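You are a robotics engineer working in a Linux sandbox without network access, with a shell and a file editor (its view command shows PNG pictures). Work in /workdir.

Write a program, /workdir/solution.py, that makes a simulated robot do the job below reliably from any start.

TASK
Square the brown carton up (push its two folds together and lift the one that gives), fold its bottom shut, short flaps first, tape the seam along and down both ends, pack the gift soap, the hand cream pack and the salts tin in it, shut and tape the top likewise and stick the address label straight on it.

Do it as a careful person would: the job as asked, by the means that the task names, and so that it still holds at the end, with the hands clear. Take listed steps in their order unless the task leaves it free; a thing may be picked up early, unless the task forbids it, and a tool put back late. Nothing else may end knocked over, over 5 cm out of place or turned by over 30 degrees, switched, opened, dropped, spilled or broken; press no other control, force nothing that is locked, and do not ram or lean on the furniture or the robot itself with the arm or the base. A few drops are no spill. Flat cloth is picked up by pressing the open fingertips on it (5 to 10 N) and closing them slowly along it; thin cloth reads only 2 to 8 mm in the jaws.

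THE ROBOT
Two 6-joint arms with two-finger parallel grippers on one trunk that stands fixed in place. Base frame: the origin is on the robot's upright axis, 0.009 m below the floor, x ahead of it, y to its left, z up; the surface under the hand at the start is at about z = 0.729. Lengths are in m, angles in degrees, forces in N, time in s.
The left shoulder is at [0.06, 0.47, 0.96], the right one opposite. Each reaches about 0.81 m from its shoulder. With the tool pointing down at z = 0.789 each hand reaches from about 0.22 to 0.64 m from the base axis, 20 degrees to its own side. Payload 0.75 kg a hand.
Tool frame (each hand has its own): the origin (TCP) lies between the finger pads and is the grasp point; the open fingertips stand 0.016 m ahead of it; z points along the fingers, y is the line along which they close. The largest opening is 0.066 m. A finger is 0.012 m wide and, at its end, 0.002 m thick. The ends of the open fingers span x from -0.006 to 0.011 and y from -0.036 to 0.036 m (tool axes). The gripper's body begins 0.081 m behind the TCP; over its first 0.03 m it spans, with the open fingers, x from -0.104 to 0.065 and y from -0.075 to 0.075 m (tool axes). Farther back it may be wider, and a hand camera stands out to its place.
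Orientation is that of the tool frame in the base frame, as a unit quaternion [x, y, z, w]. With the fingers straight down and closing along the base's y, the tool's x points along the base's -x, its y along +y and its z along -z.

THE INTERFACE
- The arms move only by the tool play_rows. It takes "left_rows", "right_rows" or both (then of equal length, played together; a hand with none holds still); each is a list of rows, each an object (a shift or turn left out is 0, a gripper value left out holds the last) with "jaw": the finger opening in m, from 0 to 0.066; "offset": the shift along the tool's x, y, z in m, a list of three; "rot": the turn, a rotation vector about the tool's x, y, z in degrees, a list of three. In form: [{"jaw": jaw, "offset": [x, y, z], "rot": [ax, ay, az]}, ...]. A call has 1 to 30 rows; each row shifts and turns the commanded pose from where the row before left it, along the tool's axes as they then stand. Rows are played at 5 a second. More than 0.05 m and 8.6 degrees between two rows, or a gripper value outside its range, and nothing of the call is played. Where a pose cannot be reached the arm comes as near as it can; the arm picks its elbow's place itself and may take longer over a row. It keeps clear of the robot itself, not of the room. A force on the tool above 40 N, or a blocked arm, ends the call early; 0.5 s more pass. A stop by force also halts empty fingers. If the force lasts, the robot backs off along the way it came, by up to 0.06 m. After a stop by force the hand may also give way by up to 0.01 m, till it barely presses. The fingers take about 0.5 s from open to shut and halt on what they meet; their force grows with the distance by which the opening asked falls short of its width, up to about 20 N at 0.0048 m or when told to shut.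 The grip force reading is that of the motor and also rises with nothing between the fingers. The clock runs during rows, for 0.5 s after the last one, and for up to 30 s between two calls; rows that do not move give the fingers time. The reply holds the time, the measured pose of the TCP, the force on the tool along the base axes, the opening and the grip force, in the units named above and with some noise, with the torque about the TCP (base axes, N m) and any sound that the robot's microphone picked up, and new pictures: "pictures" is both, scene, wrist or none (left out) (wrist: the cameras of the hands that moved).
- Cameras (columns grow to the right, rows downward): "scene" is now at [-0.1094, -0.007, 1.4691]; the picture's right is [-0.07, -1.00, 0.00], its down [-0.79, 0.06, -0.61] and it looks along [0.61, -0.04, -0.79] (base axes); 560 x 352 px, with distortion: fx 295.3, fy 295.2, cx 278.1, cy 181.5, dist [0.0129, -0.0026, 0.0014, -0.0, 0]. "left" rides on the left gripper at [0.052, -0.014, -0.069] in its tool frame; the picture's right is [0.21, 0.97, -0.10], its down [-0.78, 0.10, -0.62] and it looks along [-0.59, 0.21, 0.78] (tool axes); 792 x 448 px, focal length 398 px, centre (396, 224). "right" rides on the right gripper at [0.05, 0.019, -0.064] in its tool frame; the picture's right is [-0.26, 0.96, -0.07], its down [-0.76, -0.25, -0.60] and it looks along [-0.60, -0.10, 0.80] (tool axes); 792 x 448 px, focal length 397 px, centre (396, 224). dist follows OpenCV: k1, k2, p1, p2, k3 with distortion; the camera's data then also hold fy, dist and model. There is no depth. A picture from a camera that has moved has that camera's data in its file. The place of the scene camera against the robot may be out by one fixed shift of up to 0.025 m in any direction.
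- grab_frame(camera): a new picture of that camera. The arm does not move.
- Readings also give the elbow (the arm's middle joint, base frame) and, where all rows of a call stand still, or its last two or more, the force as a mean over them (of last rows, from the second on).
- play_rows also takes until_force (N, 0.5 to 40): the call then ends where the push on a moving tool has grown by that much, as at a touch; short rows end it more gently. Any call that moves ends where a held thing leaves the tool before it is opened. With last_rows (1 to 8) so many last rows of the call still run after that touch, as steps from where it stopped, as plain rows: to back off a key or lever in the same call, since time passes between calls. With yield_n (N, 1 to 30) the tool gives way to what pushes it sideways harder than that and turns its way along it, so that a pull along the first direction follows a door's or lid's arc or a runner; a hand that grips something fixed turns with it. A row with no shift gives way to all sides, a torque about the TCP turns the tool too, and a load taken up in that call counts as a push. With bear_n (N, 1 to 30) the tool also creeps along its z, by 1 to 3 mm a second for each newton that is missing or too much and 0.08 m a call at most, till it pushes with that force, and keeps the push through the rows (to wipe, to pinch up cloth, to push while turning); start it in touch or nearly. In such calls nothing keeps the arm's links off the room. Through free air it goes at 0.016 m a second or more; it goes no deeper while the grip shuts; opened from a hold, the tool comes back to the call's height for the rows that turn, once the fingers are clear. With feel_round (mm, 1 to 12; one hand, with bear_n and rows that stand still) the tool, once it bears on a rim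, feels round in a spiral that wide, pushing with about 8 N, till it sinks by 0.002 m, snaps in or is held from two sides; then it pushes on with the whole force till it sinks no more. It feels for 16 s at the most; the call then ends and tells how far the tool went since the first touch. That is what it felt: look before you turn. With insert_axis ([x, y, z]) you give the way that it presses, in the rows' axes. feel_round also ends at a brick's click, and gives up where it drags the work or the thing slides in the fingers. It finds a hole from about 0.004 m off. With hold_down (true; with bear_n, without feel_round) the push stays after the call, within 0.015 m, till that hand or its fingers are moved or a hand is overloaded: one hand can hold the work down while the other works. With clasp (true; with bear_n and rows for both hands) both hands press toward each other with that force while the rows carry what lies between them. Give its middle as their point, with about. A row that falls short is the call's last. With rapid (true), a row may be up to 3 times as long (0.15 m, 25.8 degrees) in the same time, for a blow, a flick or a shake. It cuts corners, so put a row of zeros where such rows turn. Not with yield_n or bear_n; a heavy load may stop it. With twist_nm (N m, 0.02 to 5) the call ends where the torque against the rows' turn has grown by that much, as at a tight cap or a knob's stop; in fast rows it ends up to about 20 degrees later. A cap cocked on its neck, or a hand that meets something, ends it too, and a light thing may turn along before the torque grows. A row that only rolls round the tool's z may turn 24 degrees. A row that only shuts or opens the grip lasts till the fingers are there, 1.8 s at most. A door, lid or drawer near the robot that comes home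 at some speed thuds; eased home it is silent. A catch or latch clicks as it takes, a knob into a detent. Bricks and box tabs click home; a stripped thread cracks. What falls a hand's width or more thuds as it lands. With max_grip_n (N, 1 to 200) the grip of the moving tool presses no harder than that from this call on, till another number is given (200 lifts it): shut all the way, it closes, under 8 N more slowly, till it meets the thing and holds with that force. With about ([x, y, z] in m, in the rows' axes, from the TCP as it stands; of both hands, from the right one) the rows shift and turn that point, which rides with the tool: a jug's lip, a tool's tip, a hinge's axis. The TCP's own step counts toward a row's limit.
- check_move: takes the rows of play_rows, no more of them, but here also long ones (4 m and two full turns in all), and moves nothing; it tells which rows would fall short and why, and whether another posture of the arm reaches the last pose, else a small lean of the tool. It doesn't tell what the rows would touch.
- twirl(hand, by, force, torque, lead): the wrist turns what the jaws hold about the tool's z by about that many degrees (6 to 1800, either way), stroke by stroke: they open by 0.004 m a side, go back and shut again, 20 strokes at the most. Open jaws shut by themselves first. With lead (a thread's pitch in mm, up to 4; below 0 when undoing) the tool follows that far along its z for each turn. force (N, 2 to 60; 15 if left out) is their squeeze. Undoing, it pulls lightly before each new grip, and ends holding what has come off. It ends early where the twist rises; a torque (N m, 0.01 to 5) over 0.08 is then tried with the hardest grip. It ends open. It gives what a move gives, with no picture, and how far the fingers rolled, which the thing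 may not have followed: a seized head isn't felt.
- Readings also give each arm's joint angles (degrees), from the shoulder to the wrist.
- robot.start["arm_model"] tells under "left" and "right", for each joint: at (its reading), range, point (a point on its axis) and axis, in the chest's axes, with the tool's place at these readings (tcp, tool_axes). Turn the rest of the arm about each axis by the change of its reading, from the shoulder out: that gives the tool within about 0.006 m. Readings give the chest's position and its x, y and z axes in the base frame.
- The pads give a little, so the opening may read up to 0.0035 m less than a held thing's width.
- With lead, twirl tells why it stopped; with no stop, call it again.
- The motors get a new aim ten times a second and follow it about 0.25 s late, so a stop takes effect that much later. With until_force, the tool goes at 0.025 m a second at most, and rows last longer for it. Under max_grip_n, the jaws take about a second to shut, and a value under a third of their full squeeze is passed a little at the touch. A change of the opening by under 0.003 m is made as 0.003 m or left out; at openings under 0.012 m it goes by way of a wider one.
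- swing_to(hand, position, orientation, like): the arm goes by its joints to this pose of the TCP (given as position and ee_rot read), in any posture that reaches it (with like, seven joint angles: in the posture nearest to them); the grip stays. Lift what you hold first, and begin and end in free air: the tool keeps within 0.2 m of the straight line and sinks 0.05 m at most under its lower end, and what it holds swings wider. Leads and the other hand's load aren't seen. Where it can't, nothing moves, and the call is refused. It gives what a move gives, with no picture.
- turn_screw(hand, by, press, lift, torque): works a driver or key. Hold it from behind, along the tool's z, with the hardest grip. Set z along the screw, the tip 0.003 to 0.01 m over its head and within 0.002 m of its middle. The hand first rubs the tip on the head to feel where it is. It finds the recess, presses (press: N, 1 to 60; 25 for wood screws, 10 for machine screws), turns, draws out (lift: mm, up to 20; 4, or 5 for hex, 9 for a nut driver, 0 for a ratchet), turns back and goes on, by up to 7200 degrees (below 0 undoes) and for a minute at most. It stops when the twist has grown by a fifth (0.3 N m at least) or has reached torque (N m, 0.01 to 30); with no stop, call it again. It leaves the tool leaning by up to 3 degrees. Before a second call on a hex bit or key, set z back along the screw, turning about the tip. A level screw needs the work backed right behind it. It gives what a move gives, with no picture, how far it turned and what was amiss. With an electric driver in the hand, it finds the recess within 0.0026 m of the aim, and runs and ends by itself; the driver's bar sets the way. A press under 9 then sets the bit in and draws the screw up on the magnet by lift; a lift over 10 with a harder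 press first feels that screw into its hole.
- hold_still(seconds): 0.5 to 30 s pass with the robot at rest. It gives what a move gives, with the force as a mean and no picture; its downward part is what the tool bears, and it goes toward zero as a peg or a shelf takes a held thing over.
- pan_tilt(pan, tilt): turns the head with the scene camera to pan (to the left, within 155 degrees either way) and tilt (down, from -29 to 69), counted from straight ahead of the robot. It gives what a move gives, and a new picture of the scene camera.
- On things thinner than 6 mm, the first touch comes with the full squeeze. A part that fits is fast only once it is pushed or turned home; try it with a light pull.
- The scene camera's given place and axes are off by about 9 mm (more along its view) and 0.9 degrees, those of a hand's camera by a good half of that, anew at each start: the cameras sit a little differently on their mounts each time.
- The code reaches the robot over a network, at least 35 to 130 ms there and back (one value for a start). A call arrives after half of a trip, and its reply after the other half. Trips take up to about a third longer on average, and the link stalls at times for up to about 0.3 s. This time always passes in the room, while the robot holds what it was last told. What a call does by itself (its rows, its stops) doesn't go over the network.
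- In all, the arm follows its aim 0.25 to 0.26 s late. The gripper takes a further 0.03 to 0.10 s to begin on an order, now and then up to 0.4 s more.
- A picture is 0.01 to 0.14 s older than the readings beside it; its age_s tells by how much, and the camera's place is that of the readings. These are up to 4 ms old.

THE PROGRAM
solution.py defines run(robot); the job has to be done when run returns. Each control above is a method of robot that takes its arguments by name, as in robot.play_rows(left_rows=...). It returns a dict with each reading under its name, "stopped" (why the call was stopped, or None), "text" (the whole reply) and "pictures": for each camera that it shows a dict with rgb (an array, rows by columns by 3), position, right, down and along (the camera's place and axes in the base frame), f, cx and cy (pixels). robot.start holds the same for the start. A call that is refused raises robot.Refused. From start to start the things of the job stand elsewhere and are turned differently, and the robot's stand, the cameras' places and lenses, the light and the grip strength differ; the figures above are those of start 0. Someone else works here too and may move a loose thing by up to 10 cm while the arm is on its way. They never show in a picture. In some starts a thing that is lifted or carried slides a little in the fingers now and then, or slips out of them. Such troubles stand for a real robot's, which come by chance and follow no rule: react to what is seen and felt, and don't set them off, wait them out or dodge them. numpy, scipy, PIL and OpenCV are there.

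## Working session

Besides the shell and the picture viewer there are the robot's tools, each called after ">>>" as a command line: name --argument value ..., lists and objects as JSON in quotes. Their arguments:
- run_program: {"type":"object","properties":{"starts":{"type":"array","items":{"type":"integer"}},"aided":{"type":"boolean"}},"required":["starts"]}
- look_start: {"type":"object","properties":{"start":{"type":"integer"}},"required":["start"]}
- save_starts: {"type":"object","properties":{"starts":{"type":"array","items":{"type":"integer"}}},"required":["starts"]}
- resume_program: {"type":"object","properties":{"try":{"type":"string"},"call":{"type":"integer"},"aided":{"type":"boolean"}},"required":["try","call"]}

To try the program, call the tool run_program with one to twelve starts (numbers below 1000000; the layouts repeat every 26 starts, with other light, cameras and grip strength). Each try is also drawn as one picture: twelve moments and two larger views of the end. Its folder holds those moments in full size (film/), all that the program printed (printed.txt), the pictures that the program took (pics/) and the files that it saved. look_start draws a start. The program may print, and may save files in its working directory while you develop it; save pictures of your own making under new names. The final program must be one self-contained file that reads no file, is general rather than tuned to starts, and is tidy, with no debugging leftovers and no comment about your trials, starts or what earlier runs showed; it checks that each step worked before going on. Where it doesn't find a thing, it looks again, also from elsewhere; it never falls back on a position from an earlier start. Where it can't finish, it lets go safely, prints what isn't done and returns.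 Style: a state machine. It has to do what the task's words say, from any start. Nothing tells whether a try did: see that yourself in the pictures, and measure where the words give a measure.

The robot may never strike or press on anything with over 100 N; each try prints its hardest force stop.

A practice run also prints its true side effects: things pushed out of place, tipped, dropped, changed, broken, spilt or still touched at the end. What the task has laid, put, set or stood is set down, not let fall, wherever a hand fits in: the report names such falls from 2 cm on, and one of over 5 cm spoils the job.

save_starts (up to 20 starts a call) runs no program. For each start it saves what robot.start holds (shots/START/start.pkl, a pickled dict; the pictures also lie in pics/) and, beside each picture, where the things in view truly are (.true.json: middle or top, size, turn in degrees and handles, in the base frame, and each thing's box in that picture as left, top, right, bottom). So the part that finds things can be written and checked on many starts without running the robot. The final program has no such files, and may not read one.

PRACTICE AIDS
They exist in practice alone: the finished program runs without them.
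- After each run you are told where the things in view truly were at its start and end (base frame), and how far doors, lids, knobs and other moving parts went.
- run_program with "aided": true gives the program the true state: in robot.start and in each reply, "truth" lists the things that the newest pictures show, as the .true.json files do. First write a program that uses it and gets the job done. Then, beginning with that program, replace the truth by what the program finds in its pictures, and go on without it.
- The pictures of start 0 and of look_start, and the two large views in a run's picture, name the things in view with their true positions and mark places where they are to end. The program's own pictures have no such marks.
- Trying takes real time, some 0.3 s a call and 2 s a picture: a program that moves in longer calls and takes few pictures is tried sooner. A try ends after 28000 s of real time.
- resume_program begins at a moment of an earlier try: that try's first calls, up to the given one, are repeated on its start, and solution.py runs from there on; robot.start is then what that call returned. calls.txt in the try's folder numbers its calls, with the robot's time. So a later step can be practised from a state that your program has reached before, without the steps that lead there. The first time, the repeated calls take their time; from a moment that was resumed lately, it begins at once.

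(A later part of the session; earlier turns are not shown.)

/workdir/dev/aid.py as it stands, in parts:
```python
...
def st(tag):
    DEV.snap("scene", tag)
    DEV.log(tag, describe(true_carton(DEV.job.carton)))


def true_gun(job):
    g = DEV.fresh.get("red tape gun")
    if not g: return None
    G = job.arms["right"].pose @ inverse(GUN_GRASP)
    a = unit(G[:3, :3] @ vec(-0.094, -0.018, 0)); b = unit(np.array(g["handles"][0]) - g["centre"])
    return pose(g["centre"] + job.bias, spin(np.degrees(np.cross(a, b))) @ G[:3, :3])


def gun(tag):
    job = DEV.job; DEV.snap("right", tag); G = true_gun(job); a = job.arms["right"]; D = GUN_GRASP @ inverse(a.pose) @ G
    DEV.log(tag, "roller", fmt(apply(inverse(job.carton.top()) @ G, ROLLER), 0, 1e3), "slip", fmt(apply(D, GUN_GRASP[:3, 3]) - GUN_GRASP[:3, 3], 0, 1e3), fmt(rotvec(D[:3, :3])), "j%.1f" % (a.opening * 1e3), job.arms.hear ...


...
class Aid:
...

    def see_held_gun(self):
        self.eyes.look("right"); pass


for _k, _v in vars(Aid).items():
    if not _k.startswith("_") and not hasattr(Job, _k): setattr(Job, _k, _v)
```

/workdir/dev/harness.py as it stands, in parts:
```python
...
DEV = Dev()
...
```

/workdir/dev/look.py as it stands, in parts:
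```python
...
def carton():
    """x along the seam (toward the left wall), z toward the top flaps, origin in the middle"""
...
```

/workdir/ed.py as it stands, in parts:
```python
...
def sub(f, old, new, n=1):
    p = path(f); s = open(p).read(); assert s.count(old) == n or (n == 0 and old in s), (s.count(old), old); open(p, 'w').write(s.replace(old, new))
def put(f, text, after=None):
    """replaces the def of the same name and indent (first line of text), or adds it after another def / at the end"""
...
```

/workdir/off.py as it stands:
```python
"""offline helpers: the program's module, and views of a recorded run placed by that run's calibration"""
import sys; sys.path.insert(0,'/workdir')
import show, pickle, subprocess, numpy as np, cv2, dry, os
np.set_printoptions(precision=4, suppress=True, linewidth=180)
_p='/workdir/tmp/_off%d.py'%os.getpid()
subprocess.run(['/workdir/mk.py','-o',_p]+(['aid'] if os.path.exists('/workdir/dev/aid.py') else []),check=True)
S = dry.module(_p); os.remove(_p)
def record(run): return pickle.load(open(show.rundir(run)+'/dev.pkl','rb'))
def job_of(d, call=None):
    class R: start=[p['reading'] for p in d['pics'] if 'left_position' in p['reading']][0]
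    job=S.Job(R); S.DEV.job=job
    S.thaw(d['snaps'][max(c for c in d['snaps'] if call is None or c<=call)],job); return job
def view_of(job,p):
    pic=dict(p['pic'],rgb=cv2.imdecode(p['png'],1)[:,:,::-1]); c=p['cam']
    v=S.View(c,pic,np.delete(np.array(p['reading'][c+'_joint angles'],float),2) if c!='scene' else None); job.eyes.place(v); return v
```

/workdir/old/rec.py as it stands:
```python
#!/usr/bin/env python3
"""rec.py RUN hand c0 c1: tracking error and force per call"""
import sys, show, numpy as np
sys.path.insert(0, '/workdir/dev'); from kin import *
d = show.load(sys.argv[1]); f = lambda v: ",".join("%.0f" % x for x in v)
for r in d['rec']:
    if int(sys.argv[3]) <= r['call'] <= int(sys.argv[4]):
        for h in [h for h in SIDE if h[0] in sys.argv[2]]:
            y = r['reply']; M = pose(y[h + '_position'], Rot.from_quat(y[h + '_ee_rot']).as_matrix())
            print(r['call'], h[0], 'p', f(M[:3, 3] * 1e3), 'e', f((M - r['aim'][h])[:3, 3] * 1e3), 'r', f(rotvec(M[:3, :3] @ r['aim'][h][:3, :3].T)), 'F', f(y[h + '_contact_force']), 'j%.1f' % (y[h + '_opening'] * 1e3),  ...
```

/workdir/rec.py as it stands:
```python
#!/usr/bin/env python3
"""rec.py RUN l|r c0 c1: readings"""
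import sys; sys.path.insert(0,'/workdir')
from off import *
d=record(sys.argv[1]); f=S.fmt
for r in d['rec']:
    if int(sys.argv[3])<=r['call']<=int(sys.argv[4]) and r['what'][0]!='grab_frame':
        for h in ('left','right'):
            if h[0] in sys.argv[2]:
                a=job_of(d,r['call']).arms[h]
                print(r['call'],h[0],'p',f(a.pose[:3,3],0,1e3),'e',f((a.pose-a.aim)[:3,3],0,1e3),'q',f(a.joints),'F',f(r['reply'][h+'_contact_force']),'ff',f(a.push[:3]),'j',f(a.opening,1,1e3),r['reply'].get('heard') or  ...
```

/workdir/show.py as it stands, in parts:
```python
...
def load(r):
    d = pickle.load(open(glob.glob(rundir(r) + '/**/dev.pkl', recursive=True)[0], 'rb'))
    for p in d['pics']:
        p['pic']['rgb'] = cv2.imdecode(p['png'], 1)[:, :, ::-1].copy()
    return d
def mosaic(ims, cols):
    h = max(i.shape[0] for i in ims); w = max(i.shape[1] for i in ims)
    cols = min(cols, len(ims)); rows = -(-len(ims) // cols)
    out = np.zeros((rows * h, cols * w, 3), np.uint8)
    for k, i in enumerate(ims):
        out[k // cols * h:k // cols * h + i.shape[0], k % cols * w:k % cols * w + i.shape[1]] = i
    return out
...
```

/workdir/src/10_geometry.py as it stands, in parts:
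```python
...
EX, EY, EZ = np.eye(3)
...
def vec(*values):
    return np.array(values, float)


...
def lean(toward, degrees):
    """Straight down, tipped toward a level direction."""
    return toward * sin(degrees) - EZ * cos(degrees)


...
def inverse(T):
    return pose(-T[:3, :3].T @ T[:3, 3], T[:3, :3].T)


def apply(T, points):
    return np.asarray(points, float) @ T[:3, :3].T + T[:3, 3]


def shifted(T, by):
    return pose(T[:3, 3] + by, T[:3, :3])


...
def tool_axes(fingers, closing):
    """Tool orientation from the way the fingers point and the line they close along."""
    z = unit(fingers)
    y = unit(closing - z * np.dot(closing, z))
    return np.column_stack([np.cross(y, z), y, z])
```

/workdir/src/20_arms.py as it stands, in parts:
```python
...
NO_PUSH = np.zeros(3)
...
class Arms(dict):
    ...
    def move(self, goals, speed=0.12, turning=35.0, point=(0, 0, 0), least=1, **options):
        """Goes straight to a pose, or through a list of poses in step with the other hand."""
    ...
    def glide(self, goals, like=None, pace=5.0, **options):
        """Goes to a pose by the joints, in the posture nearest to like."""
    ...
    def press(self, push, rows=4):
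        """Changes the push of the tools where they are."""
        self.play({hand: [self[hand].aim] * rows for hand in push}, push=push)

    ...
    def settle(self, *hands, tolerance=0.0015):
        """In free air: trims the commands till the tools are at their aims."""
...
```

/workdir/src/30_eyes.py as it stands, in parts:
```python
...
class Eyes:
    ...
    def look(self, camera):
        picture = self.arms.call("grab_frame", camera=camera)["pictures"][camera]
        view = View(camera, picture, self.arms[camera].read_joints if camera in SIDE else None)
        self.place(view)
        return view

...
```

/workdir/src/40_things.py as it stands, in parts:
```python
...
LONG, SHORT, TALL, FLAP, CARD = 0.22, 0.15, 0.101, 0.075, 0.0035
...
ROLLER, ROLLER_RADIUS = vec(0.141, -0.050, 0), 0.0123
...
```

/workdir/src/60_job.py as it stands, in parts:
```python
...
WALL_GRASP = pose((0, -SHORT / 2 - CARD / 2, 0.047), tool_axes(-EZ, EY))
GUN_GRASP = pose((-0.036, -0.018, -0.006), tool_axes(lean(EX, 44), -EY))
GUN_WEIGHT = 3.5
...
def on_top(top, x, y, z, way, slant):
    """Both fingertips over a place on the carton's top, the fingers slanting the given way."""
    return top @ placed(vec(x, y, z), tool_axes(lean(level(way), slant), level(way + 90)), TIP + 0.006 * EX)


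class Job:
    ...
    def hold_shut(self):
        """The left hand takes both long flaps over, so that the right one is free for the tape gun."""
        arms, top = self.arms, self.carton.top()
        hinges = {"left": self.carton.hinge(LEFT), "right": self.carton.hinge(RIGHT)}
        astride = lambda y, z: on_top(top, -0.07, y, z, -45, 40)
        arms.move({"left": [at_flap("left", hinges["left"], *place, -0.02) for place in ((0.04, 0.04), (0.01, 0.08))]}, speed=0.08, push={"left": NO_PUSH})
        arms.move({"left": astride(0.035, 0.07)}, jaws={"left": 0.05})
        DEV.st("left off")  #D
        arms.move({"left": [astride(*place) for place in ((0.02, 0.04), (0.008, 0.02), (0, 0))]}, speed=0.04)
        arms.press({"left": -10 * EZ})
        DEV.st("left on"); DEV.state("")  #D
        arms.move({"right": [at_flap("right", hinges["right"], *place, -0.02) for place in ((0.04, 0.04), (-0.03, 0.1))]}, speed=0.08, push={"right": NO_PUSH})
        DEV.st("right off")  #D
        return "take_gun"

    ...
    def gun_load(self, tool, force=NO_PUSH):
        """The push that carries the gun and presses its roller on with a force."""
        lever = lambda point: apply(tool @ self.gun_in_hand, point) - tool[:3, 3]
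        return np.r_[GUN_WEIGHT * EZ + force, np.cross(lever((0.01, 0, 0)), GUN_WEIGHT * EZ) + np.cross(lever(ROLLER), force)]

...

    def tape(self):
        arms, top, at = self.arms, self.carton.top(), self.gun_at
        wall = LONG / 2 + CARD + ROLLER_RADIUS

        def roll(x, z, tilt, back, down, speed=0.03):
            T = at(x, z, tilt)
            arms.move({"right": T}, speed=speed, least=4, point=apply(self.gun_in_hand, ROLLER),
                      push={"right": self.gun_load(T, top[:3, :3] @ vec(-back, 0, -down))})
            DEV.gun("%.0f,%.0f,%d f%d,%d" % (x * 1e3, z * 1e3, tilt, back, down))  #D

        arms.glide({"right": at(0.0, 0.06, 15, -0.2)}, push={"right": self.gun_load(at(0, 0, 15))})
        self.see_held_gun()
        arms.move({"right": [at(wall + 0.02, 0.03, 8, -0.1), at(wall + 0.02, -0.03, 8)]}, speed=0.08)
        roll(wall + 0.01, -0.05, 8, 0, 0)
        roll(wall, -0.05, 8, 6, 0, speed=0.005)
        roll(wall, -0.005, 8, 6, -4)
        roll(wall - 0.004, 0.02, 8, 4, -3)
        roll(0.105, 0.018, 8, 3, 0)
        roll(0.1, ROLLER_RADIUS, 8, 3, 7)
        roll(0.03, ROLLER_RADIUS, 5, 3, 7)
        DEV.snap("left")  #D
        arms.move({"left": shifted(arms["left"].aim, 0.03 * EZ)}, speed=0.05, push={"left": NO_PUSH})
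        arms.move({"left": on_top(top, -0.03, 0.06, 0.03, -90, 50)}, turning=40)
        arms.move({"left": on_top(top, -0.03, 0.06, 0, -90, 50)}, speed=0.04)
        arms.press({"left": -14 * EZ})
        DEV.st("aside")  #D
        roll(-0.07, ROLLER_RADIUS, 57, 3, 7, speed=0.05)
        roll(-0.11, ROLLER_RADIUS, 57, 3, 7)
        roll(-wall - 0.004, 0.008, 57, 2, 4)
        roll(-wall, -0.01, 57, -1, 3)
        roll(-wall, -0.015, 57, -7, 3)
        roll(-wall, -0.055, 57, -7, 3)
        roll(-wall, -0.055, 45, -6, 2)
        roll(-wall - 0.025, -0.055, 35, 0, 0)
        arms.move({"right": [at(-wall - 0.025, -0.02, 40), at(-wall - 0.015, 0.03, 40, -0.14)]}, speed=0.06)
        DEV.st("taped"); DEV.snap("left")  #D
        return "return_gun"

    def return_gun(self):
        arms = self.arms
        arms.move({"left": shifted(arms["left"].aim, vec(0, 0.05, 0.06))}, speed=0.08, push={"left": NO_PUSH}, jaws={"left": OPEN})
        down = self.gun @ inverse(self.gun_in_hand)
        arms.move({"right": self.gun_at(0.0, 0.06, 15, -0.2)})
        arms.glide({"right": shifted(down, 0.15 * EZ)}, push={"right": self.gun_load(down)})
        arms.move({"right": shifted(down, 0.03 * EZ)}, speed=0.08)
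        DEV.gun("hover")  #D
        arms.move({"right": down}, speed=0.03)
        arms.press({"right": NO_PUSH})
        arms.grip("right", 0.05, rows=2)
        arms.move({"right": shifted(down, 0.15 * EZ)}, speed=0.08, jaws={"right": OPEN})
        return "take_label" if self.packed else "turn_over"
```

View /workdir/tmp/a.png

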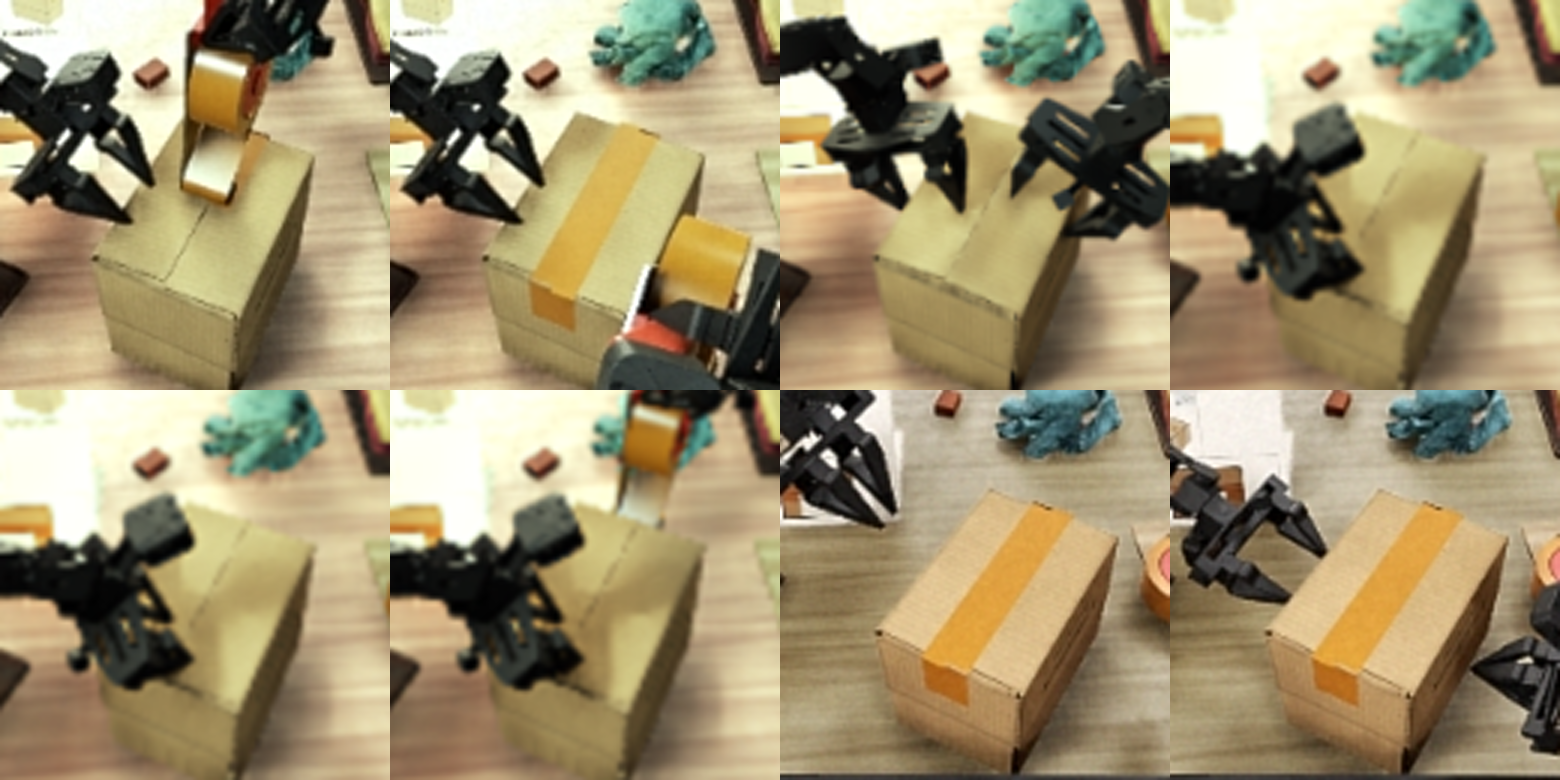

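```bash
cd /workdir && ./py - <<'E'
import show,cv2,glob,numpy as np
fs=sorted(glob.glob('runs/060_start22/film/*.png'))
ims=[cv2.resize(cv2.imread(fs[k]),(560,352)) for k in (5,7)]
d=show.load('60'); ims+=[p['pic']['rgb'][:,:,::-1] for p in d['pics'] if p['cam']=='scene' and p['call']==250][:1]
ims+=[cv2.resize(cv2.imread(fs[k]),(560,352)) for k in (8,9)]
cv2.imwrite('tmp/a.png',show.mosaic([cv2.resize(i[120:250,210:340],None,fx=2.4,fy=2.4,interpolation=cv2.INTER_CUBIC) for i in ims],5))
for r in d['rec']:
    print(r['call'],r['reply'].get('time_s'),r['reply'].get('heard'),[t['now'] for t in r['reply'].get('truth') or [] if t['name'].endswith(('front bottom flap','back bottom flap'))],end=';')
print([(p['call'],p['cam'],[t['now'] for k,t in p['truth'].items() if k in p['fresh'] and k.endswith(('front bottom flap','back bottom flap'))]) for p in d['pics']])
E
```

```text
251 389.5 None [53.3, 51.6];252 392.1 None [53.3, 51.6];253 397.6 None [53.3, 51.6];254 399.8 None [53.3, 51.6];255 None None [53.3, 51.6];256 401.5 None [53.3, 51.6];257 402.9 None [53.3, 51.6];258 404.1 None [53.3, 51.6];259 406.8 None [53.3, 51.6];260 411.8 None [51.6, 53.3];261 None None [51.6, 53.3];262 415.3 None [53.3, 51.6];263 416.4 None [53.3, 51.6];264 None None [53.3, 51.6];265 423.1 None [53.3, 51.6];266 425.8 None [51.6, 53.3];267 427.7 None [51.6, 53.3];268 428.8 None [51.6, 53.3];269 None None [51.6, 53.3];[(250, 'left', [51.6, 90.3]), (255, 'right', [51.6, 53.3]), (261, 'scene', [51.6, 53.3]), (264, 'left', [51.6, 53.3]), (269, 'right', [51.6, 53.3])]
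```

View /workdir/tmp/a.png

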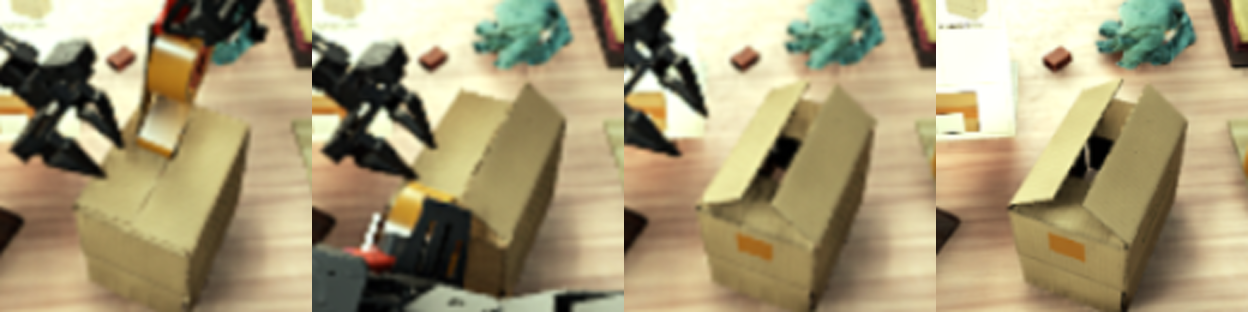

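```bash
cd /workdir && ./py - <<'E'
from ed import *
sub(60,'tool_axes(lean(EX, 44), -EY))','tool_axes(lean(EX, 40), -EY))')
sub(60,'on_top(top, -0.07, y, z, -45, 40)','on_top(top, -0.075, y, z, -45, 40)')
put(60,'''
    def tape(self):
        """Rolls the tape up the far wall, along the seam and down the near wall, and cuts it."""
        arms, top, at = self.arms, self.carton.top(), self.gun_at
        wall = LONG / 2 + CARD + ROLLER_RADIUS

        def roll(x, z, tilt, back, down, speed=0.03):
            T = at(x, z, tilt)
            arms.move({"right": T}, speed=speed, least=4, point=apply(self.gun_in_hand, ROLLER),
                      push={"right": self.gun_load(T, top[:3, :3] @ vec(-back, 0, -down))})
            DEV.gun("%.0f,%.0f,%d f%d,%d" % (x * 1e3, z * 1e3, tilt, back, down))  #D

        arms.glide({"right": at(0.0, 0.06, 15, -0.2)}, push={"right": self.gun_load(at(0, 0, 15))})
        arms.move({"right": [at(0.07, 0.04, 8, -0.12), at(0.07, 0.035, 8)]}, speed=0.08)
        self.see_held_gun()
        arms.move({"right": [at(wall + 0.02, 0.035, 8), at(wall + 0.015, -0.03, 8)]}, speed=0.08)
        roll(wall + 0.01, -0.05, 8, 0, 0)
        arms.settle("right")
        roll(wall, -0.05, 8, 6, -2, speed=0.007)
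        roll(wall, -0.008, 8, 6, -4)
        roll(wall - 0.002, 0.017, 8, 1.5, -1)
        roll(0.105, 0.017, 8, 0.5, 0)
        roll(0.1, ROLLER_RADIUS, 8, 0.5, 7)
        roll(-0.005, ROLLER_RADIUS, 5, 0.5, 7)
        arms.move({"left": shifted(arms["left"].aim, 0.02 * EZ)}, speed=0.04, push={"left": NO_PUSH})
        arms.move({"left": [on_top(top, -0.075, 0.05, 0.02, -65, 45), on_top(top, -0.03, 0.06, 0.02, -90, 50)]})
        arms.move({"left": on_top(top, -0.03, 0.06, 0, -90, 50)}, speed=0.04)
        arms.press({"left": -14 * EZ})
        DEV.st("aside")  #D
        self.see_held_gun()
        roll(-0.075, ROLLER_RADIUS, 57, 0.5, 7, speed=0.05)
        roll(-0.108, ROLLER_RADIUS, 57, 0.5, 7)
        roll(-wall - 0.004, 0.008, 57, 0.5, 2)
        roll(-wall, -0.01, 57, -1, 1)
        roll(-wall, -0.012, 57, -7, 0)
        roll(-wall, -0.055, 57, -7, 0)
        roll(-wall, -0.055, 45, -6, 0)
        roll(-wall - 0.02, -0.055, 38, 0, 0)
        arms.move({"right": [at(-wall - 0.02, -0.02, 40), at(-wall - 0.015, 0.04, 40, -0.14)]}, speed=0.06)
        DEV.st("taped")  #D
        return "return_gun"
''')
put('dev/aid.py','''
    def see_held_gun(self):
        for c in ("left", "scene", "right"): self.eyes.look(c)
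        if not globals().get("DRY"): self.gun_in_hand = inverse(self.arms["right"].pose) @ true_gun(self)
''')
sub(60,'''        arms.move({"right": shifted(down, 0.03 * EZ)}, speed=0.08)
''','''        arms.move({"right": shifted(down, 0.05 * EZ)}, speed=0.08)
''')
E
./mk.py -s turn_over --dry aid nocal; ./mk.py -s turn_over aid
```

```text
ERR
dry:
1
calls
calibrate make_room
[1] TROUBLE make_room:674 room:670 AttributeError("'Job' object has no attribute 'tray'")
```

>>> run_program --starts '[1,2,3,4]' --aided true

```text
start 1: the program ran to its end; ended at 408 s after 260 calls; force stops 0; side effects: none; picture: runs/061_start1/film.png
truly, at the start (base frame, m): brown carton middle [0.419, 0.038, 0.722], turned -95.0 degrees; gift soap middle [0.273, 0.364, 0.741], turned 58.0 degrees; brown carton inside top [0.375, 0.042, 0.799], turned -95.0 degrees; hand cream pack middle [0.344, 0.342, 0.744], turned -108.0 degrees; salts tin middle [0.418, 0.321, 0.748], turned 140.0 degrees; address label middle [0.447, -0.451, 0.804], turned -88.0 degrees; order tray middle [0.355, 0.344, 0.726], turned -114.0 degrees; brown carton back bottom flap middle [0.319, -0.104, 0.731], turned to 0.0 degrees (shut 90.0, open 0.0); carton leaflet middle [0.697, 0.323, 0.853], turned -83.0 degrees; brown carton back wall middle [0.407, -0.111, 0.731], turned to 178.0 degrees (shut 90.0, open 0.0); brown carton front bottom flap middle [0.331, 0.045, 0.722], turned to 0.0 degrees (shut 90.0, open 0.0); brown carton left bottom flap middle [0.338, 0.08, 0.729], turned to 0.0 degrees (shut 90.0, open 0.0); brown carton left wall middle [0.422, 0.073, 0.729], turned to 2.0 degrees (shut 90.0, open 0.0); brown carton left top flap middle [0.507, 0.066, 0.729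], turned to 0.0 degrees (shut 90.0, open 0.0); brown carton back top flap middle [0.496, -0.118, 0.731], turned to 0.0 degrees (shut 90.0, open 0.0); brown carton front top flap middle [0.508, 0.031, 0.722], turned to 0.0 degrees (shut 90.0, open 0.0)
truly, at the end (base frame, m): brown carton middle [0.429, 0.057, 0.847], turned 156.0 degrees; gift soap middle [0.273, 0.364, 0.741], turned 58.0 degrees; brown carton inside top [0.398, -0.013, 0.892], turned 156.0 degrees; hand cream pack middle [0.344, 0.342, 0.744], turned -108.0 degrees; salts tin middle [0.418, 0.321, 0.748], turned 140.0 degrees; address label middle [0.447, -0.451, 0.804], turned -88.0 degrees; brown carton front bottom flap middle [0.413, 0.022, 0.897], turned to 90.3 degrees (shut 90.0, open 0.0); brown carton right bottom flap middle [0.327, 0.017, 0.894], turned to 90.2 degrees (shut 90.0, open 0.0); red tape gun middle [0.44, -0.305, 0.757], turned -1.0 degrees; brown carton back bottom flap middle [0.376, -0.046, 0.897], turned to 90.3 degrees (shut 90.0, open 0.0); brown carton right wall middle [0.293, 0.034, 0.847], turned to 87.4 degrees (shut 90.0, open 0.0); tape board middle [0.44, -0.381, 0.724], turned -88.0 degrees; label feeder middle [0.473, -0.45, 0.766], turned -88.0 degrees; brown carton back wall middle [0.361, -0.081, 0.847], turned to 92.6 degrees (shut 90.0, open 0.0); brown carton left wall middle [0.497, -0.057, 0.847], turned to 87.4 degrees (shut 90.0, open 0.0); brown carton right top flap middle [0.293, 0.034, 0.762], turned to -0.0 degrees (shut 90.0, open 0.0)
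truly, parts that move: brown carton back bottom flap turns from 90 (shut) to 0 (open) degrees: 0 at the start, -5 to 90.3 on the way, 90.3 at the end; brown carton back wall turns from 90 (shut) to 0 (open) degrees: 178 at the start, 45 to 178 on the way, 92.6 at the end; brown carton front bottom flap turns from 90 (shut) to 0 (open) degrees: 0 at the start, 0 to 90.3 on the way, 90.3 at the end; brown carton left bottom flap turns from 90 (shut) to 0 (open) degrees: 0 at the start, 0 to 144.6 on the way, 90 at the end; brown carton left wall turns from 90 (shut) to 0 (open) degrees: 2 at the start, 2 to 135 on the way, 87.4 at the end; brown carton left top flap turns from 90 (shut) to 0 (open) degrees: 0 at the start, 0 to 0 on the way, 0 at the end; brown carton back top flap turns from 90 (shut) to 0 (open) degrees: 0 at the start, -2.3 to 2.1 on the way, 0.8 at the end; brown carton front top flap turns from 90 (shut) to 0 (open) degrees: 0 at the start, -0.2 to 1.4 on the way, 1.4 at the end

start 2: the program ran to its end; ended at 391 s after 259 calls; force stops 0; side effects: none; picture: runs/061_start2/film.png
truly, at the start (base frame, m): gift soap middle [0.531, 0.278, 0.745], turned 168.0 degrees; brown carton inside top [0.395, 0.089, 0.803], turned -108.0 degrees; hand cream pack middle [0.46, 0.292, 0.745], turned -97.0 degrees; salts tin middle [0.393, 0.302, 0.751], turned -108.0 degrees; address label middle [0.436, -0.504, 0.808], turned -89.0 degrees; brown carton back bottom flap middle [0.306, -0.04, 0.736], turned to 0.0 degrees (shut 90.0, open 0.0); brown carton back wall middle [0.391, -0.067, 0.736], turned to 178.0 degrees (shut 90.0, open 0.0); brown carton left bottom flap middle [0.368, 0.135, 0.733], turned to 0.0 degrees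 (shut 90.0, open 0.0); brown carton back top flap middle [0.475, -0.095, 0.736], turned to 0.0 degrees (shut 90.0, open 0.0); order tray middle [0.457, 0.289, 0.731], turned 81.0 degrees; brown carton front bottom flap middle [0.353, 0.103, 0.727], turned to 0.0 degrees (shut 90.0, open 0.0); brown carton left wall middle [0.448, 0.109, 0.733], turned to 2.0 degrees (shut 90.0, open 0.0); brown carton left top flap middle [0.529, 0.082, 0.733], turned to 0.0 degrees (shut 90.0, open 0.0); brown carton front top flap middle [0.522, 0.048, 0.727], turned to 0.0 degrees (shut 90.0, open 0.0); red tape gun middle [0.428, -0.358, 0.762], turned 1.0 degrees
truly, at the end (base frame, m): brown carton middle [0.434, 0.063, 0.851], turned 158.0 degrees; gift soap middle [0.531, 0.278, 0.745], turned 168.0 degrees; brown carton inside top [0.405, -0.008, 0.896], turned 158.0 degrees; hand cream pack middle [0.46, 0.292, 0.745], turned -97.0 degrees; salts tin middle [0.393, 0.302, 0.751], turned -108.0 degrees; address label middle [0.436, -0.504, 0.808], turned -89.0 degrees; brown carton front bottom flap middle [0.42, 0.027, 0.902], turned to 90.3 degrees (shut 90.0, open 0.0); brown carton right bottom flap middle [0.334, 0.019, 0.897], turned to 91.2 degrees (shut 90.0, open 0.0); red tape gun middle [0.432, -0.351, 0.762], turned 1.0 degrees; brown carton right wall middle [0.299, 0.035, 0.851], turned to 87.4 degrees (shut 90.0, open 0.0); brown carton back bottom flap middle [0.385, -0.042, 0.902], turned to 90.3 degrees (shut 90.0, open 0.0); tape board middle [0.43, -0.434, 0.729], turned -89.0 degrees; label feeder middle [0.462, -0.503, 0.77], turned -89.0 degrees; brown carton back wall middle [0.37, -0.077, 0.851], turned to 92.6 degrees (shut 90.0, open 0.0);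 brown carton left wall middle [0.506, -0.05, 0.851], turned to 87.4 degrees (shut 90.0, open 0.0); brown carton right top flap middle [0.299, 0.036, 0.766], turned to -0.0 degrees (shut 90.0, open 0.0)
truly, parts that move: brown carton back bottom flap turns from 90 (shut) to 0 (open) degrees: 0 at the start, -5.1 to 90.3 on the way, 90.3 at the end; brown carton back wall turns from 90 (shut) to 0 (open) degrees: 178 at the start, 45 to 178 on the way, 92.6 at the end; brown carton left bottom flap turns from 90 (shut) to 0 (open) degrees: 0 at the start, 0 to 147.1 on the way, 90.1 at the end; brown carton back top flap turns from 90 (shut) to 0 (open) degrees: 0 at the start, -2.3 to 2.7 on the way, 1.6 at the end; brown carton front bottom flap turns from 90 (shut) to 0 (open) degrees: 0 at the start, 0 to 90.3 on the way, 90.3 at the end; brown carton left wall turns from 90 (shut) to 0 (open) degrees: 2 at the start, 2 to 135 on the way, 87.4 at the end; brown carton left top flap turns from 90 (shut) to 0 (open) degrees: 0 at the start, 0 to 0 on the way, -0 at the end; brown carton front top flap turns from 90 (shut) to 0 (open) degrees: 0 at the start, 0 to 2.8 on the way, 2.2 at the end

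start 3: the program ran to its end; ended at 208 s after 136 calls; force stops 0; side effects: none; picture: runs/061_start3/film.png
truly, at the start (base frame, m): brown carton middle [0.4, 0.085, 0.726], turned -79.0 degrees; gift soap middle [0.499, 0.449, 0.744], turned -167.0 degrees; brown carton inside top [0.357, 0.077, 0.803], turned -79.0 degrees; hand cream pack middle [0.502, 0.371, 0.746], turned -11.0 degrees; salts tin middle [0.494, 0.311, 0.751], turned 159.0 degrees; address label middle [0.438, -0.412, 0.808], turned -84.0 degrees; brown carton back bottom flap middle [0.341, -0.079, 0.735], turned to 0.0 degrees (shut 90.0, open 0.0); brown carton back wall middle [0.429, -0.062, 0.735], turned to 178.0 degrees (shut 90.0, open 0.0); brown carton front bottom flap middle [0.313, 0.068, 0.726], turned to 0.0 degrees (shut 90.0, open 0.0); brown carton left bottom flap middle [0.31, 0.104, 0.733], turned to 0.0 degrees (shut 90.0, open 0.0); brown carton left wall middle [0.394, 0.12, 0.733], turned to 2.0 degrees (shut 90.0, open 0.0); brown carton back top flap middle [0.516, -0.045, 0.735], turned to 0.0 degrees (shut 90.0, open 0.0); brown carton front top flap middle [0.488, 0.102, 0.726], turned to 0.0 degrees (shut 90.0, open 0.0); brown carton left top flap middle [0.477, 0.136, 0.733], turned to 0.0 degrees (shut 90.0, open 0.0); order tray middle [0.502, 0.373, 0.73], turned 172.0 degrees; red tape gun middle [0.416, -0.268, 0.761], turned 6.0 degrees
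truly, at the end (base frame, m): brown carton middle [0.397, -0.001, 0.727], turned -79.0 degrees; gift soap middle [0.499, 0.449, 0.744], turned -167.0 degrees; brown carton inside top [0.353, -0.009, 0.803], turned -79.0 degrees; hand cream pack middle [0.502, 0.371, 0.746], turned -11.0 degrees; salts tin middle [0.494, 0.311, 0.751], turned 159.0 degrees; address label middle [0.438, -0.412, 0.808], turned -84.0 degrees; brown carton back wall middle [0.42, -0.128, 0.807], turned to 149.6 degrees (shut 90.0, open 0.0); brown carton back bottom flap middle [0.333, -0.144, 0.807], turned to 0.0 degrees (shut 90.0, open 0.0); brown carton back top flap middle [0.508, -0.112, 0.807], turned to 0.0 degrees (shut 90.0, open 0.0); brown carton right bottom flap middle [0.346, -0.189, 0.766], turned to -0.0 degrees (shut 90.0, open 0.0); red tape gun middle [0.416, -0.276, 0.761], turned 5.0 degrees; brown carton left wall middle [0.388, 0.044, 0.768], turned to 30.4 degrees (shut 90.0, open 0.0); tape board middle [0.426, -0.343, 0.728], turned -84.0 degrees; brown carton left bottom flap middle [0.305, 0.029, 0.768], turned to 0.0 degrees (shut 90.0, open 0.0); brown carton front bottom flap middle [0.309, -0.018, 0.727], turned to 0.1 degrees (shut 90.0, open 0.0); brown carton left top flap middle [0.472, 0.06, 0.768], turned to 0.0 degrees (shut 90.0, open 0.0)
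truly, parts that move: brown carton back bottom flap turns from 90 (shut) to 0 (open) degrees: 0 at the start, 0 to 0 on the way, 0 at the end; brown carton back wall turns from 90 (shut) to 0 (open) degrees: 178 at the start, 104.4 to 178 on the way, 149.6 at the end; brown carton front bottom flap turns from 90 (shut) to 0 (open) degrees: 0 at the start, 0 to 0.1 on the way, 0.1 at the end; brown carton left bottom flap turns from 90 (shut) to 0 (open) degrees: 0 at the start, 0 to 0 on the way, 0 at the end; brown carton left wall turns from 90 (shut) to 0 (open) degrees: 2 at the start, 2 to 75.6 on the way, 30.4 at the end; brown carton back top flap turns from 90 (shut) to 0 (open) degrees: 0 at the start, 0 to 0 on the way, 0 at the end; brown carton front top flap turns from 90 (shut) to 0 (open) degrees: 0 at the start, 0 to 0.2 on the way, 0.2 at the end; brown carton left top flap turns from 90 (shut) to 0 (open) degrees: 0 at the start, 0 to 0 on the way, 0 at the end
ERR

start 4: the program ran to its end; ended at 401 s after 259 calls; force stops 0; side effects: none; picture: runs/061_start4/film.png
truly, at the start (base frame, m): brown carton middle [0.431, 0.143, 0.718], turned -101.0 degrees; gift soap middle [0.48, 0.373, 0.737], turned -151.0 degrees; brown carton inside top [0.387, 0.152, 0.795], turned -101.0 degrees; hand cream pack middle [0.434, 0.428, 0.739], turned -137.0 degrees; salts tin middle [0.391, 0.481, 0.744], turned -116.0 degrees; address label middle [0.482, -0.368, 0.8], turned -93.0 degrees; brown carton back bottom flap middle [0.316, 0.012, 0.728], turned to 0.0 degrees (shut 90.0, open 0.0); brown carton back wall middle [0.404, -0.004, 0.728], turned to 178.0 degrees (shut 90.0, open 0.0); brown carton back top flap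 middle [0.491, -0.02, 0.728], turned to 0.0 degrees (shut 90.0, open 0.0); brown carton front bottom flap middle [0.344, 0.16, 0.718], turned to 0.0 degrees (shut 90.0, open 0.0); red tape gun middle [0.482, -0.222, 0.754], turned -3.0 degrees; brown carton left bottom flap middle [0.354, 0.193, 0.725], turned to 0.0 degrees (shut 90.0, open 0.0); brown carton left wall middle [0.438, 0.178, 0.725], turned to 2.0 degrees (shut 90.0, open 0.0); brown carton front top flap middle [0.518, 0.127, 0.718], turned to 0.0 degrees (shut 90.0, open 0.0); order tray middle [0.44, 0.438, 0.723], turned 38.0 degrees; brown carton left top flap middle [0.521, 0.162, 0.725], turned to 0.0 degrees (shut 90.0, open 0.0)
truly, at the end (base frame, m): gift soap middle [0.48, 0.373, 0.737], turned -151.0 degrees; brown carton inside top [0.298, 0.062, 0.888], turned 163.0 degrees; hand cream pack middle [0.434, 0.428, 0.739], turned -137.0 degrees; salts tin middle [0.391, 0.481, 0.744], turned -116.0 degrees; address label middle [0.482, -0.368, 0.8], turned -93.0 degrees; brown carton left bottom flap middle [0.372, 0.038, 0.89], turned to 90.0 degrees (shut 90.0, open 0.0); brown carton front bottom flap middle [0.309, 0.099, 0.894], turned to 90.3 degrees (shut 90.0, open 0.0); brown carton left wall middle [0.409, 0.029, 0.843], turned to 92.4 degrees (shut 90.0, open 0.0); brown carton back bottom flap middle [0.293, 0.023, 0.894], turned to 90.3 degrees (shut 90.0, open 0.0); red tape gun middle [0.488, -0.224, 0.754], turned -4.0 degrees; brown carton right bottom flap middle [0.231, 0.083, 0.889], turned to 91.5 degrees (shut 90.0, open 0.0); tape board middle [0.48, -0.298, 0.721], turned -93.0 degrees; label feeder middle [0.508, -0.369, 0.762], turned -93.0 degrees; brown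 carton back wall middle [0.283, -0.014, 0.843], turned to 87.6 degrees (shut 90.0, open 0.0); brown carton left top flap middle [0.408, 0.029, 0.758], turned to 0.2 degrees (shut 90.0, open 0.0); brown carton right wall middle [0.194, 0.092, 0.843], turned to 92.4 degrees (shut 90.0, open 0.0)
truly, parts that move: brown carton back bottom flap turns from 90 (shut) to 0 (open) degrees: 0 at the start, -5.5 to 90.4 on the way, 90.3 at the end; brown carton back wall turns from 90 (shut) to 0 (open) degrees: 178 at the start, 45 to 178 on the way, 87.6 at the end; brown carton back top flap turns from 90 (shut) to 0 (open) degrees: 0 at the start, -1.6 to 4.9 on the way, 0.3 at the end; brown carton front bottom flap turns from 90 (shut) to 0 (open) degrees: 0 at the start, 0 to 90.4 on the way, 90.3 at the end; brown carton left bottom flap turns from 90 (shut) to 0 (open) degrees: 0 at the start, 0 to 145.3 on the way, 90 at the end; brown carton left wall turns from 90 (shut) to 0 (open) degrees: 2 at the start, 2 to 135 on the way, 92.4 at the end; brown carton front top flap turns from 90 (shut) to 0 (open) degrees: 0 at the start, -0.1 to 2 on the way, 1.3 at the end; brown carton left top flap turns from 90 (shut) to 0 (open) degrees: 0 at the start, 0 to 0.2 on the way, 0.2 at the end
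```

```bash
cd /workdir; for s in 1 2 3 4; do echo "-- $s"; ./lg l:$s 150 'a8 |a100|free|stands|shorts|right off|aside|taped|TROUB|STOP|heard s|hover'; done
```

```text
-- 1
85 a8 414,-35,732 y85 t0 a6 span 369
101 a100 406,-84,803 y87 t3 a104 span 255
109 free 400,-111,799 y87 t0 a92
123 stands 395,-21,847 y-59 t0 a96
151 shorts 392,-21,847 y-60 t0 a93 FLNR 96,0,98,-2
193 right off 396,-12,847 y-24 t0 a92 FLNR 90,90,90,90
230 aside 395,-11,847 y-24 t0 a93 FLNR 90,90,90,90
246 heard snap
251 taped 395,-12,847 y-24 t0 a93 FLNR 90,90,90,90
256 hover roller 309,-246,-90 slip 5,3,2 -2,11,-4 j22.6 
-- 2
85 a8 415,7,737 y71 t0 a6 span 369
101 a100 397,-40,808 y74 t3 a103 span 257
104 alone 396,-42,802 y73 t0 a100
109 free 387,-64,803 y74 t0 a92
123 stands 392,-18,851 y-60 t0 a98
151 shorts 389,-13,851 y-60 t0 a93 FLNR 97,0,98,-1
193 right off 400,-4,852 y-24 t0 a93 FLNR 90,90,91,90
229 aside 398,-2,851 y-23 t0 a93 FLNR 90,90,91,90
245 heard snap
250 taped 402,-7,851 y-22 t0 a93 FLNR 90,90,91,90
255 hover roller 316,-287,-101 slip 4,4,0 -2,11,-0 j22.1 
-- 3
91 a8 401,15,735 y99 t0 a5 span 369
107 a100 404,-25,802 y101 t1 a69 span 308
115 free 409,-65,767 y101 t0 a30
129 stands 409,-65,767 y-79 t0 a30
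136 TROUBLE fold_short_flaps:802 set_carton:769 move:308 play:280 plan:232 posture:216 Trouble('the right arm cannot reach [ 0.463 -0.131  0.947]')
-- 4
84 a8 417,68,727 y79 t0 a5 span 368
100 a100 405,22,801 y81 t3 a103 span 257
108 free 396,-5,795 y81 t0 a92
122 stands 395,-25,843 y-61 t0 a96
150 shorts 394,-27,843 y-63 t0 a93 FLNR 97,0,98,-2
192 right off 396,-14,843 y-25 t0 a92 FLNR 90,90,92,90
229 aside 301,59,843 y-17 t0 a88 FLNR 90,90,92,90
235 heard snap
250 taped 302,61,843 y-16 t0 a88 FLNR 90,90,92,90
255 hover roller 321,-151,-96 slip 16,-1,2 -2,9,-1 j21.8 
```

```bash
cd /workdir && ./lg l:3 150 ' a[0-9]+ [0-9]|alone|over|shift|settle' | head -15; ./rec.py l:3 r 92 108;  ./lg l:4 150 'roller' | head -10; ./lg l:1 150 'roller'; ./lg l:2 150 'roller' | sed 's/roller//; s/slip//' | tr '\n' ';'
```

```text
77 shift [-0.02   0.015  0.   ]
86 settle l p 386,182,750 e 1.4,0.7,-0.6 r 0,-0,0 F 4,-3,-6 j65.9
86 settle r p 428,-145,755 e -0.3,-1.9,-1.5 r -0,-0,-0 F 1,1,2 j65.9
89 a2 401,16,731 y100 t0 a2 span 370
91 a8 401,15,735 y99 t0 a5 span 369
93 a17 399,15,747 y100 t0 a15 span 376
95 a26 400,11,759 y100 t0 a24 span 371
97 a36 401,7,771 y100 t0 a35 span 363
99 a46 402,-2,782 y101 t0 a45 span 352
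101 a60 404,-16,794 y102 t1 a60 span 333
103 a75 404,-25,801 y101 t1 a70 span 315
105 a95 405,-24,802 y102 t1 a73 span 312
107 a100 404,-25,802 y101 t1 a69 span 308
110 alone 409,-65,767 y101 t0 a30
112 over 409,-65,767 y101 t0 a30
92 r p 424,-137,788 e -3,-0,-7 q 37,38,89,18,49,17 F 3,-12,-8 ff -3,15,0 j 66.2  
94 r p 425,-136,813 e -2,-0,-4 q 37,35,88,17,51,18 F 3,-12,-6 ff -2,13,0 j 65.9  
96 r p 425,-134,837 e -1,1,-2 q 37,33,87,16,55,19 F 3,-8,-4 ff -2,10,0 j 65.9  
98 r p 427,-134,857 e 0,-0,-2 q 37,31,86,15,57,21 F 2,-6,-4 ff -1,7,0 j 65.9  
100 r p 427,-133,879 e 1,-1,-2 q 38,29,84,14,61,22 F 2,-3,-4 ff -1,5,0 j 65.9  
102 r p 424,-129,889 e -1,-1,-4 q 40,30,81,9,65,27 F -10,-12,1 ff -1,3,0 j 65.9  
104 r p 424,-126,890 e 2,-16,-3 q 41,30,79,7,66,29 F -10,-12,2 ff -0,2,0 j 65.9  
106 r p 421,-112,895 e 2,-17,-1 q 45,34,71,0,75,36 F -9,-12,-1 ff -0,1,0 j 65.9  
108 r p 414,-107,886 e -5,-12,-9 q 46,36,70,0,76,36 F -11,-12,-1 ff -0,1,-6 j 65.9  
198 shut roller 316,-149,-141 slip -1,-1,-2 -0,0,-1 j21.9 
201 up roller 314,-149,4 slip -1,-1,-3 -0,0,-0 j21.8 
209 136,-50,8 f0,0 roller 134,-1,-46 slip 1,0,-2 0,-0,-1 j21.8 
214 126,-50,8 f6,-2 roller 128,-1,-56 slip 1,-0,-2 -0,1,2 j22.1 
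216 126,-8,8 f6,-4 roller 127,2,-12 slip 1,-0,-2 -0,0,3 j22.2 rip
218 124,17,8 f1,-1 roller 120,1,10 slip 2,0,-1 -0,1,1 j22.0 
220 105,17,8 f0,0 roller 118,0,11 slip 2,0,-2 -0,1,1 j21.9 
222 100,12,8 f0,7 roller 126,-12,2 slip 2,0,-1 -0,1,1 j21.9 rip
224 -5,12,5 f0,7 roller 118,-30,-0 slip 4,2,-3 0,-2,14 j27.6 rip
234 -75,12,57 f0,7 roller -66,-4,12 slip 10,0,1 -1,6,6 j23.3 
199 shut roller 304,-236,-143 slip 1,2,1 -0,0,-1 j21.8 
202 up roller 302,-234,-25 slip 2,2,2 -2,11,-0 j21.8 
210 136,-50,8 f0,0 roller 135,3,-57 slip -1,-1,-2 -2,11,-0 j21.8 
215 126,-50,8 f6,-2 roller 126,5,-47 slip -1,-2,-2 -2,11,3 j22.2 rip
217 126,-8,8 f6,-4 roller 127,5,-5 slip -0,-2,-2 -2,10,5 j22.4 rip
219 124,17,8 f1,-1 roller 106,5,24 slip 0,-1,-2 -2,10,-0 j21.8 
221 105,17,8 f0,0 roller 101,2,16 slip 0,-2,-2 -2,10,-0 j21.8 
223 100,12,8 f0,7 roller 99,-0,13 slip 0,-2,-2 -2,10,-0 j21.8 rip
225 -5,12,5 f0,7 roller -2,-4,13 slip 1,-1,-1 -2,10,0 j21.8  rip
235 -75,12,57 f0,7 roller -74,-7,12 slip 2,1,-1 -2,10,0 j21.9  rip
237 -108,12,57 f0,7 roller -109,-5,11 slip 1,0,-1 -2,10,0 j21.9 rip
239 -130,8,57 f0,2 roller -134,-3,8 slip 1,1,-1 -2,10,-0 j21.8 
241 -126,-10,57 f-1,1 roller -126,2,-6 slip 2,1,-1 -2,11,-1 j21.8 
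243 -126,-12,57 f-7,0 roller -126,0,-11 slip 2,1,-1 -2,9,-5 j22.6 rip
245 -126,-55,57 f-7,0 roller -126,4,-53 slip 1,1,-1 -2,11,-7 j22.9 rip
247 -126,-55,45 f-6,0 roller -127,3,-58 slip 1,1,-1 -2,11,-7 j22.9 snap
249 -146,-55,38 f0,0 roller -156,-0,-63 slip 2,1,-1 -2,10,-6 j22.9 
256 hover roller 309,-246,-90 slip 5,3,2 -2,11,-4 j22.6 
199 shut  317,-299,-142  1,4,-0 -0,0,-3 j22.1 ;202 up  316,-293,-6  2,4,0 -1,5,-0 j21.9 ;210 136,-50,8 f0,0  132,3,-56  -1,-3,-5 -1,4,-1 j21.9 ;214 126,-50,8 f6,-2  127,2,-47  0,-2,-4 -1,4,1 j22.1 rip;216 126,-8,8 f6,-4  121,9,5  -1,-4,-4 -1,5,2 j22.3  rip;218 124,17,8 f1,-1  110,9,26  1,-2,-4 -1,5,0 j21.9 ;220 105,17,8 f0,0  105,4,17  0,-2,-4 -1,5,1 j21.9 ;222 100,12,8 f0,7  101,1,13  1,-2,-4 -1,5,0 j21.9 ;224 -5,12,5 f0,7  0,-3,13  0,-2,-3 -1,5,0 j21.9  rip;234 -75,12,57 f0,7  -76,-6,12  -2,-1,-1 -1,5,0 j21.9  rip;236 -108,12,57 f0,7  -107,-7,13  -2,-1,-0 -1,5,1 j21.9 rip;238 -130,8,57 f0,2  -132,-6,9  -1,-1,-1 -1,5,-0 j21.9 ;240 -126,-10,57 f-1,1  -123,-1,4  -2,-1,-1 -1,5,0 j21.9 ;242 -126,-12,57 f-7,0  -121,-0,5  -2,-1,-1 -1,5,-2 j21.9 ;244 -126,-55,57 f-7,0  -122,-1,4  -4,-1,-2 -0,1,1 j21.9 ;246 -126,-55,45 f-6,0  -124,-18,-54  -3,-1,-2 0,-1,-7 j22.8 snap;248 -146,-55,38 f0,0  -157,-17,-57  -2,-1,-2 0,-1,-7 j22.8 ;255 hover  316,-287,-101  4,4,0 -2,11,-0 j22.1 ;
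```

```bash
cd /workdir && ./rec.py l:3 l 98 108; ./rec.py l:1 lr 96 100; ./show.py l:3 14 15 16 -c 3 -s 0.66 --crop 130,100,370,235
```

```text
98 l p 403,175,752 e 3,-2,2 q 45,34,108,-23,26,164 F 1,4,2 ff 1,-7,-0 j 65.9  
100 l p 406,153,750 e 2,-2,2 q 44,33,111,-13,12,157 F 1,1,0 ff 1,-5,-0 j 65.9  
102 l p 408,135,751 e -1,10,2 q 44,34,112,17,4,129 F 2,1,4 ff 1,-3,-0 j 65.9  
104 l p 408,133,751 e -7,41,-0 q 43,35,112,34,3,113 F 1,2,3 ff 0,-2,-0 j 65.9  
106 l p 408,134,748 e -7,42,-2 q 43,35,112,39,3,108 F 1,1,2 ff 0,-1,-0 j 65.9  
108 l p 408,133,749 e -7,41,-2 q 43,35,113,37,3,111 F 3,-1,-3 ff 0,0,0 j 65.9  
96 l p 445,62,748 e -4,-3,1 q 42,45,92,48,17,88 F 2,1,4 ff -0,-3,-0 j 65.9  
96 r p 399,-180,892 e -2,3,1 q 38,20,97,8,58,38 F -10,-8,-0 ff 0,3,0 j 65.9  
98 l p 442,33,746 e -4,1,-3 q 42,48,92,92,21,48 F -8,8,6 ff -0,-2,-0 j 65.9  
98 r p 402,-162,896 e -1,4,5 q 42,25,87,1,67,46 F -10,-9,2 ff 0,2,0 j 65.8  
100 l p 442,31,746 e -4,-0,-3 q 42,48,92,92,21,48 F -9,8,4 ff -0,-1,-0 j 65.9  
100 r p 402,-148,899 e -2,3,5 q 45,30,78,-5,77,51 F -9,-10,3 ff 0,1,0 j 65.8  
```

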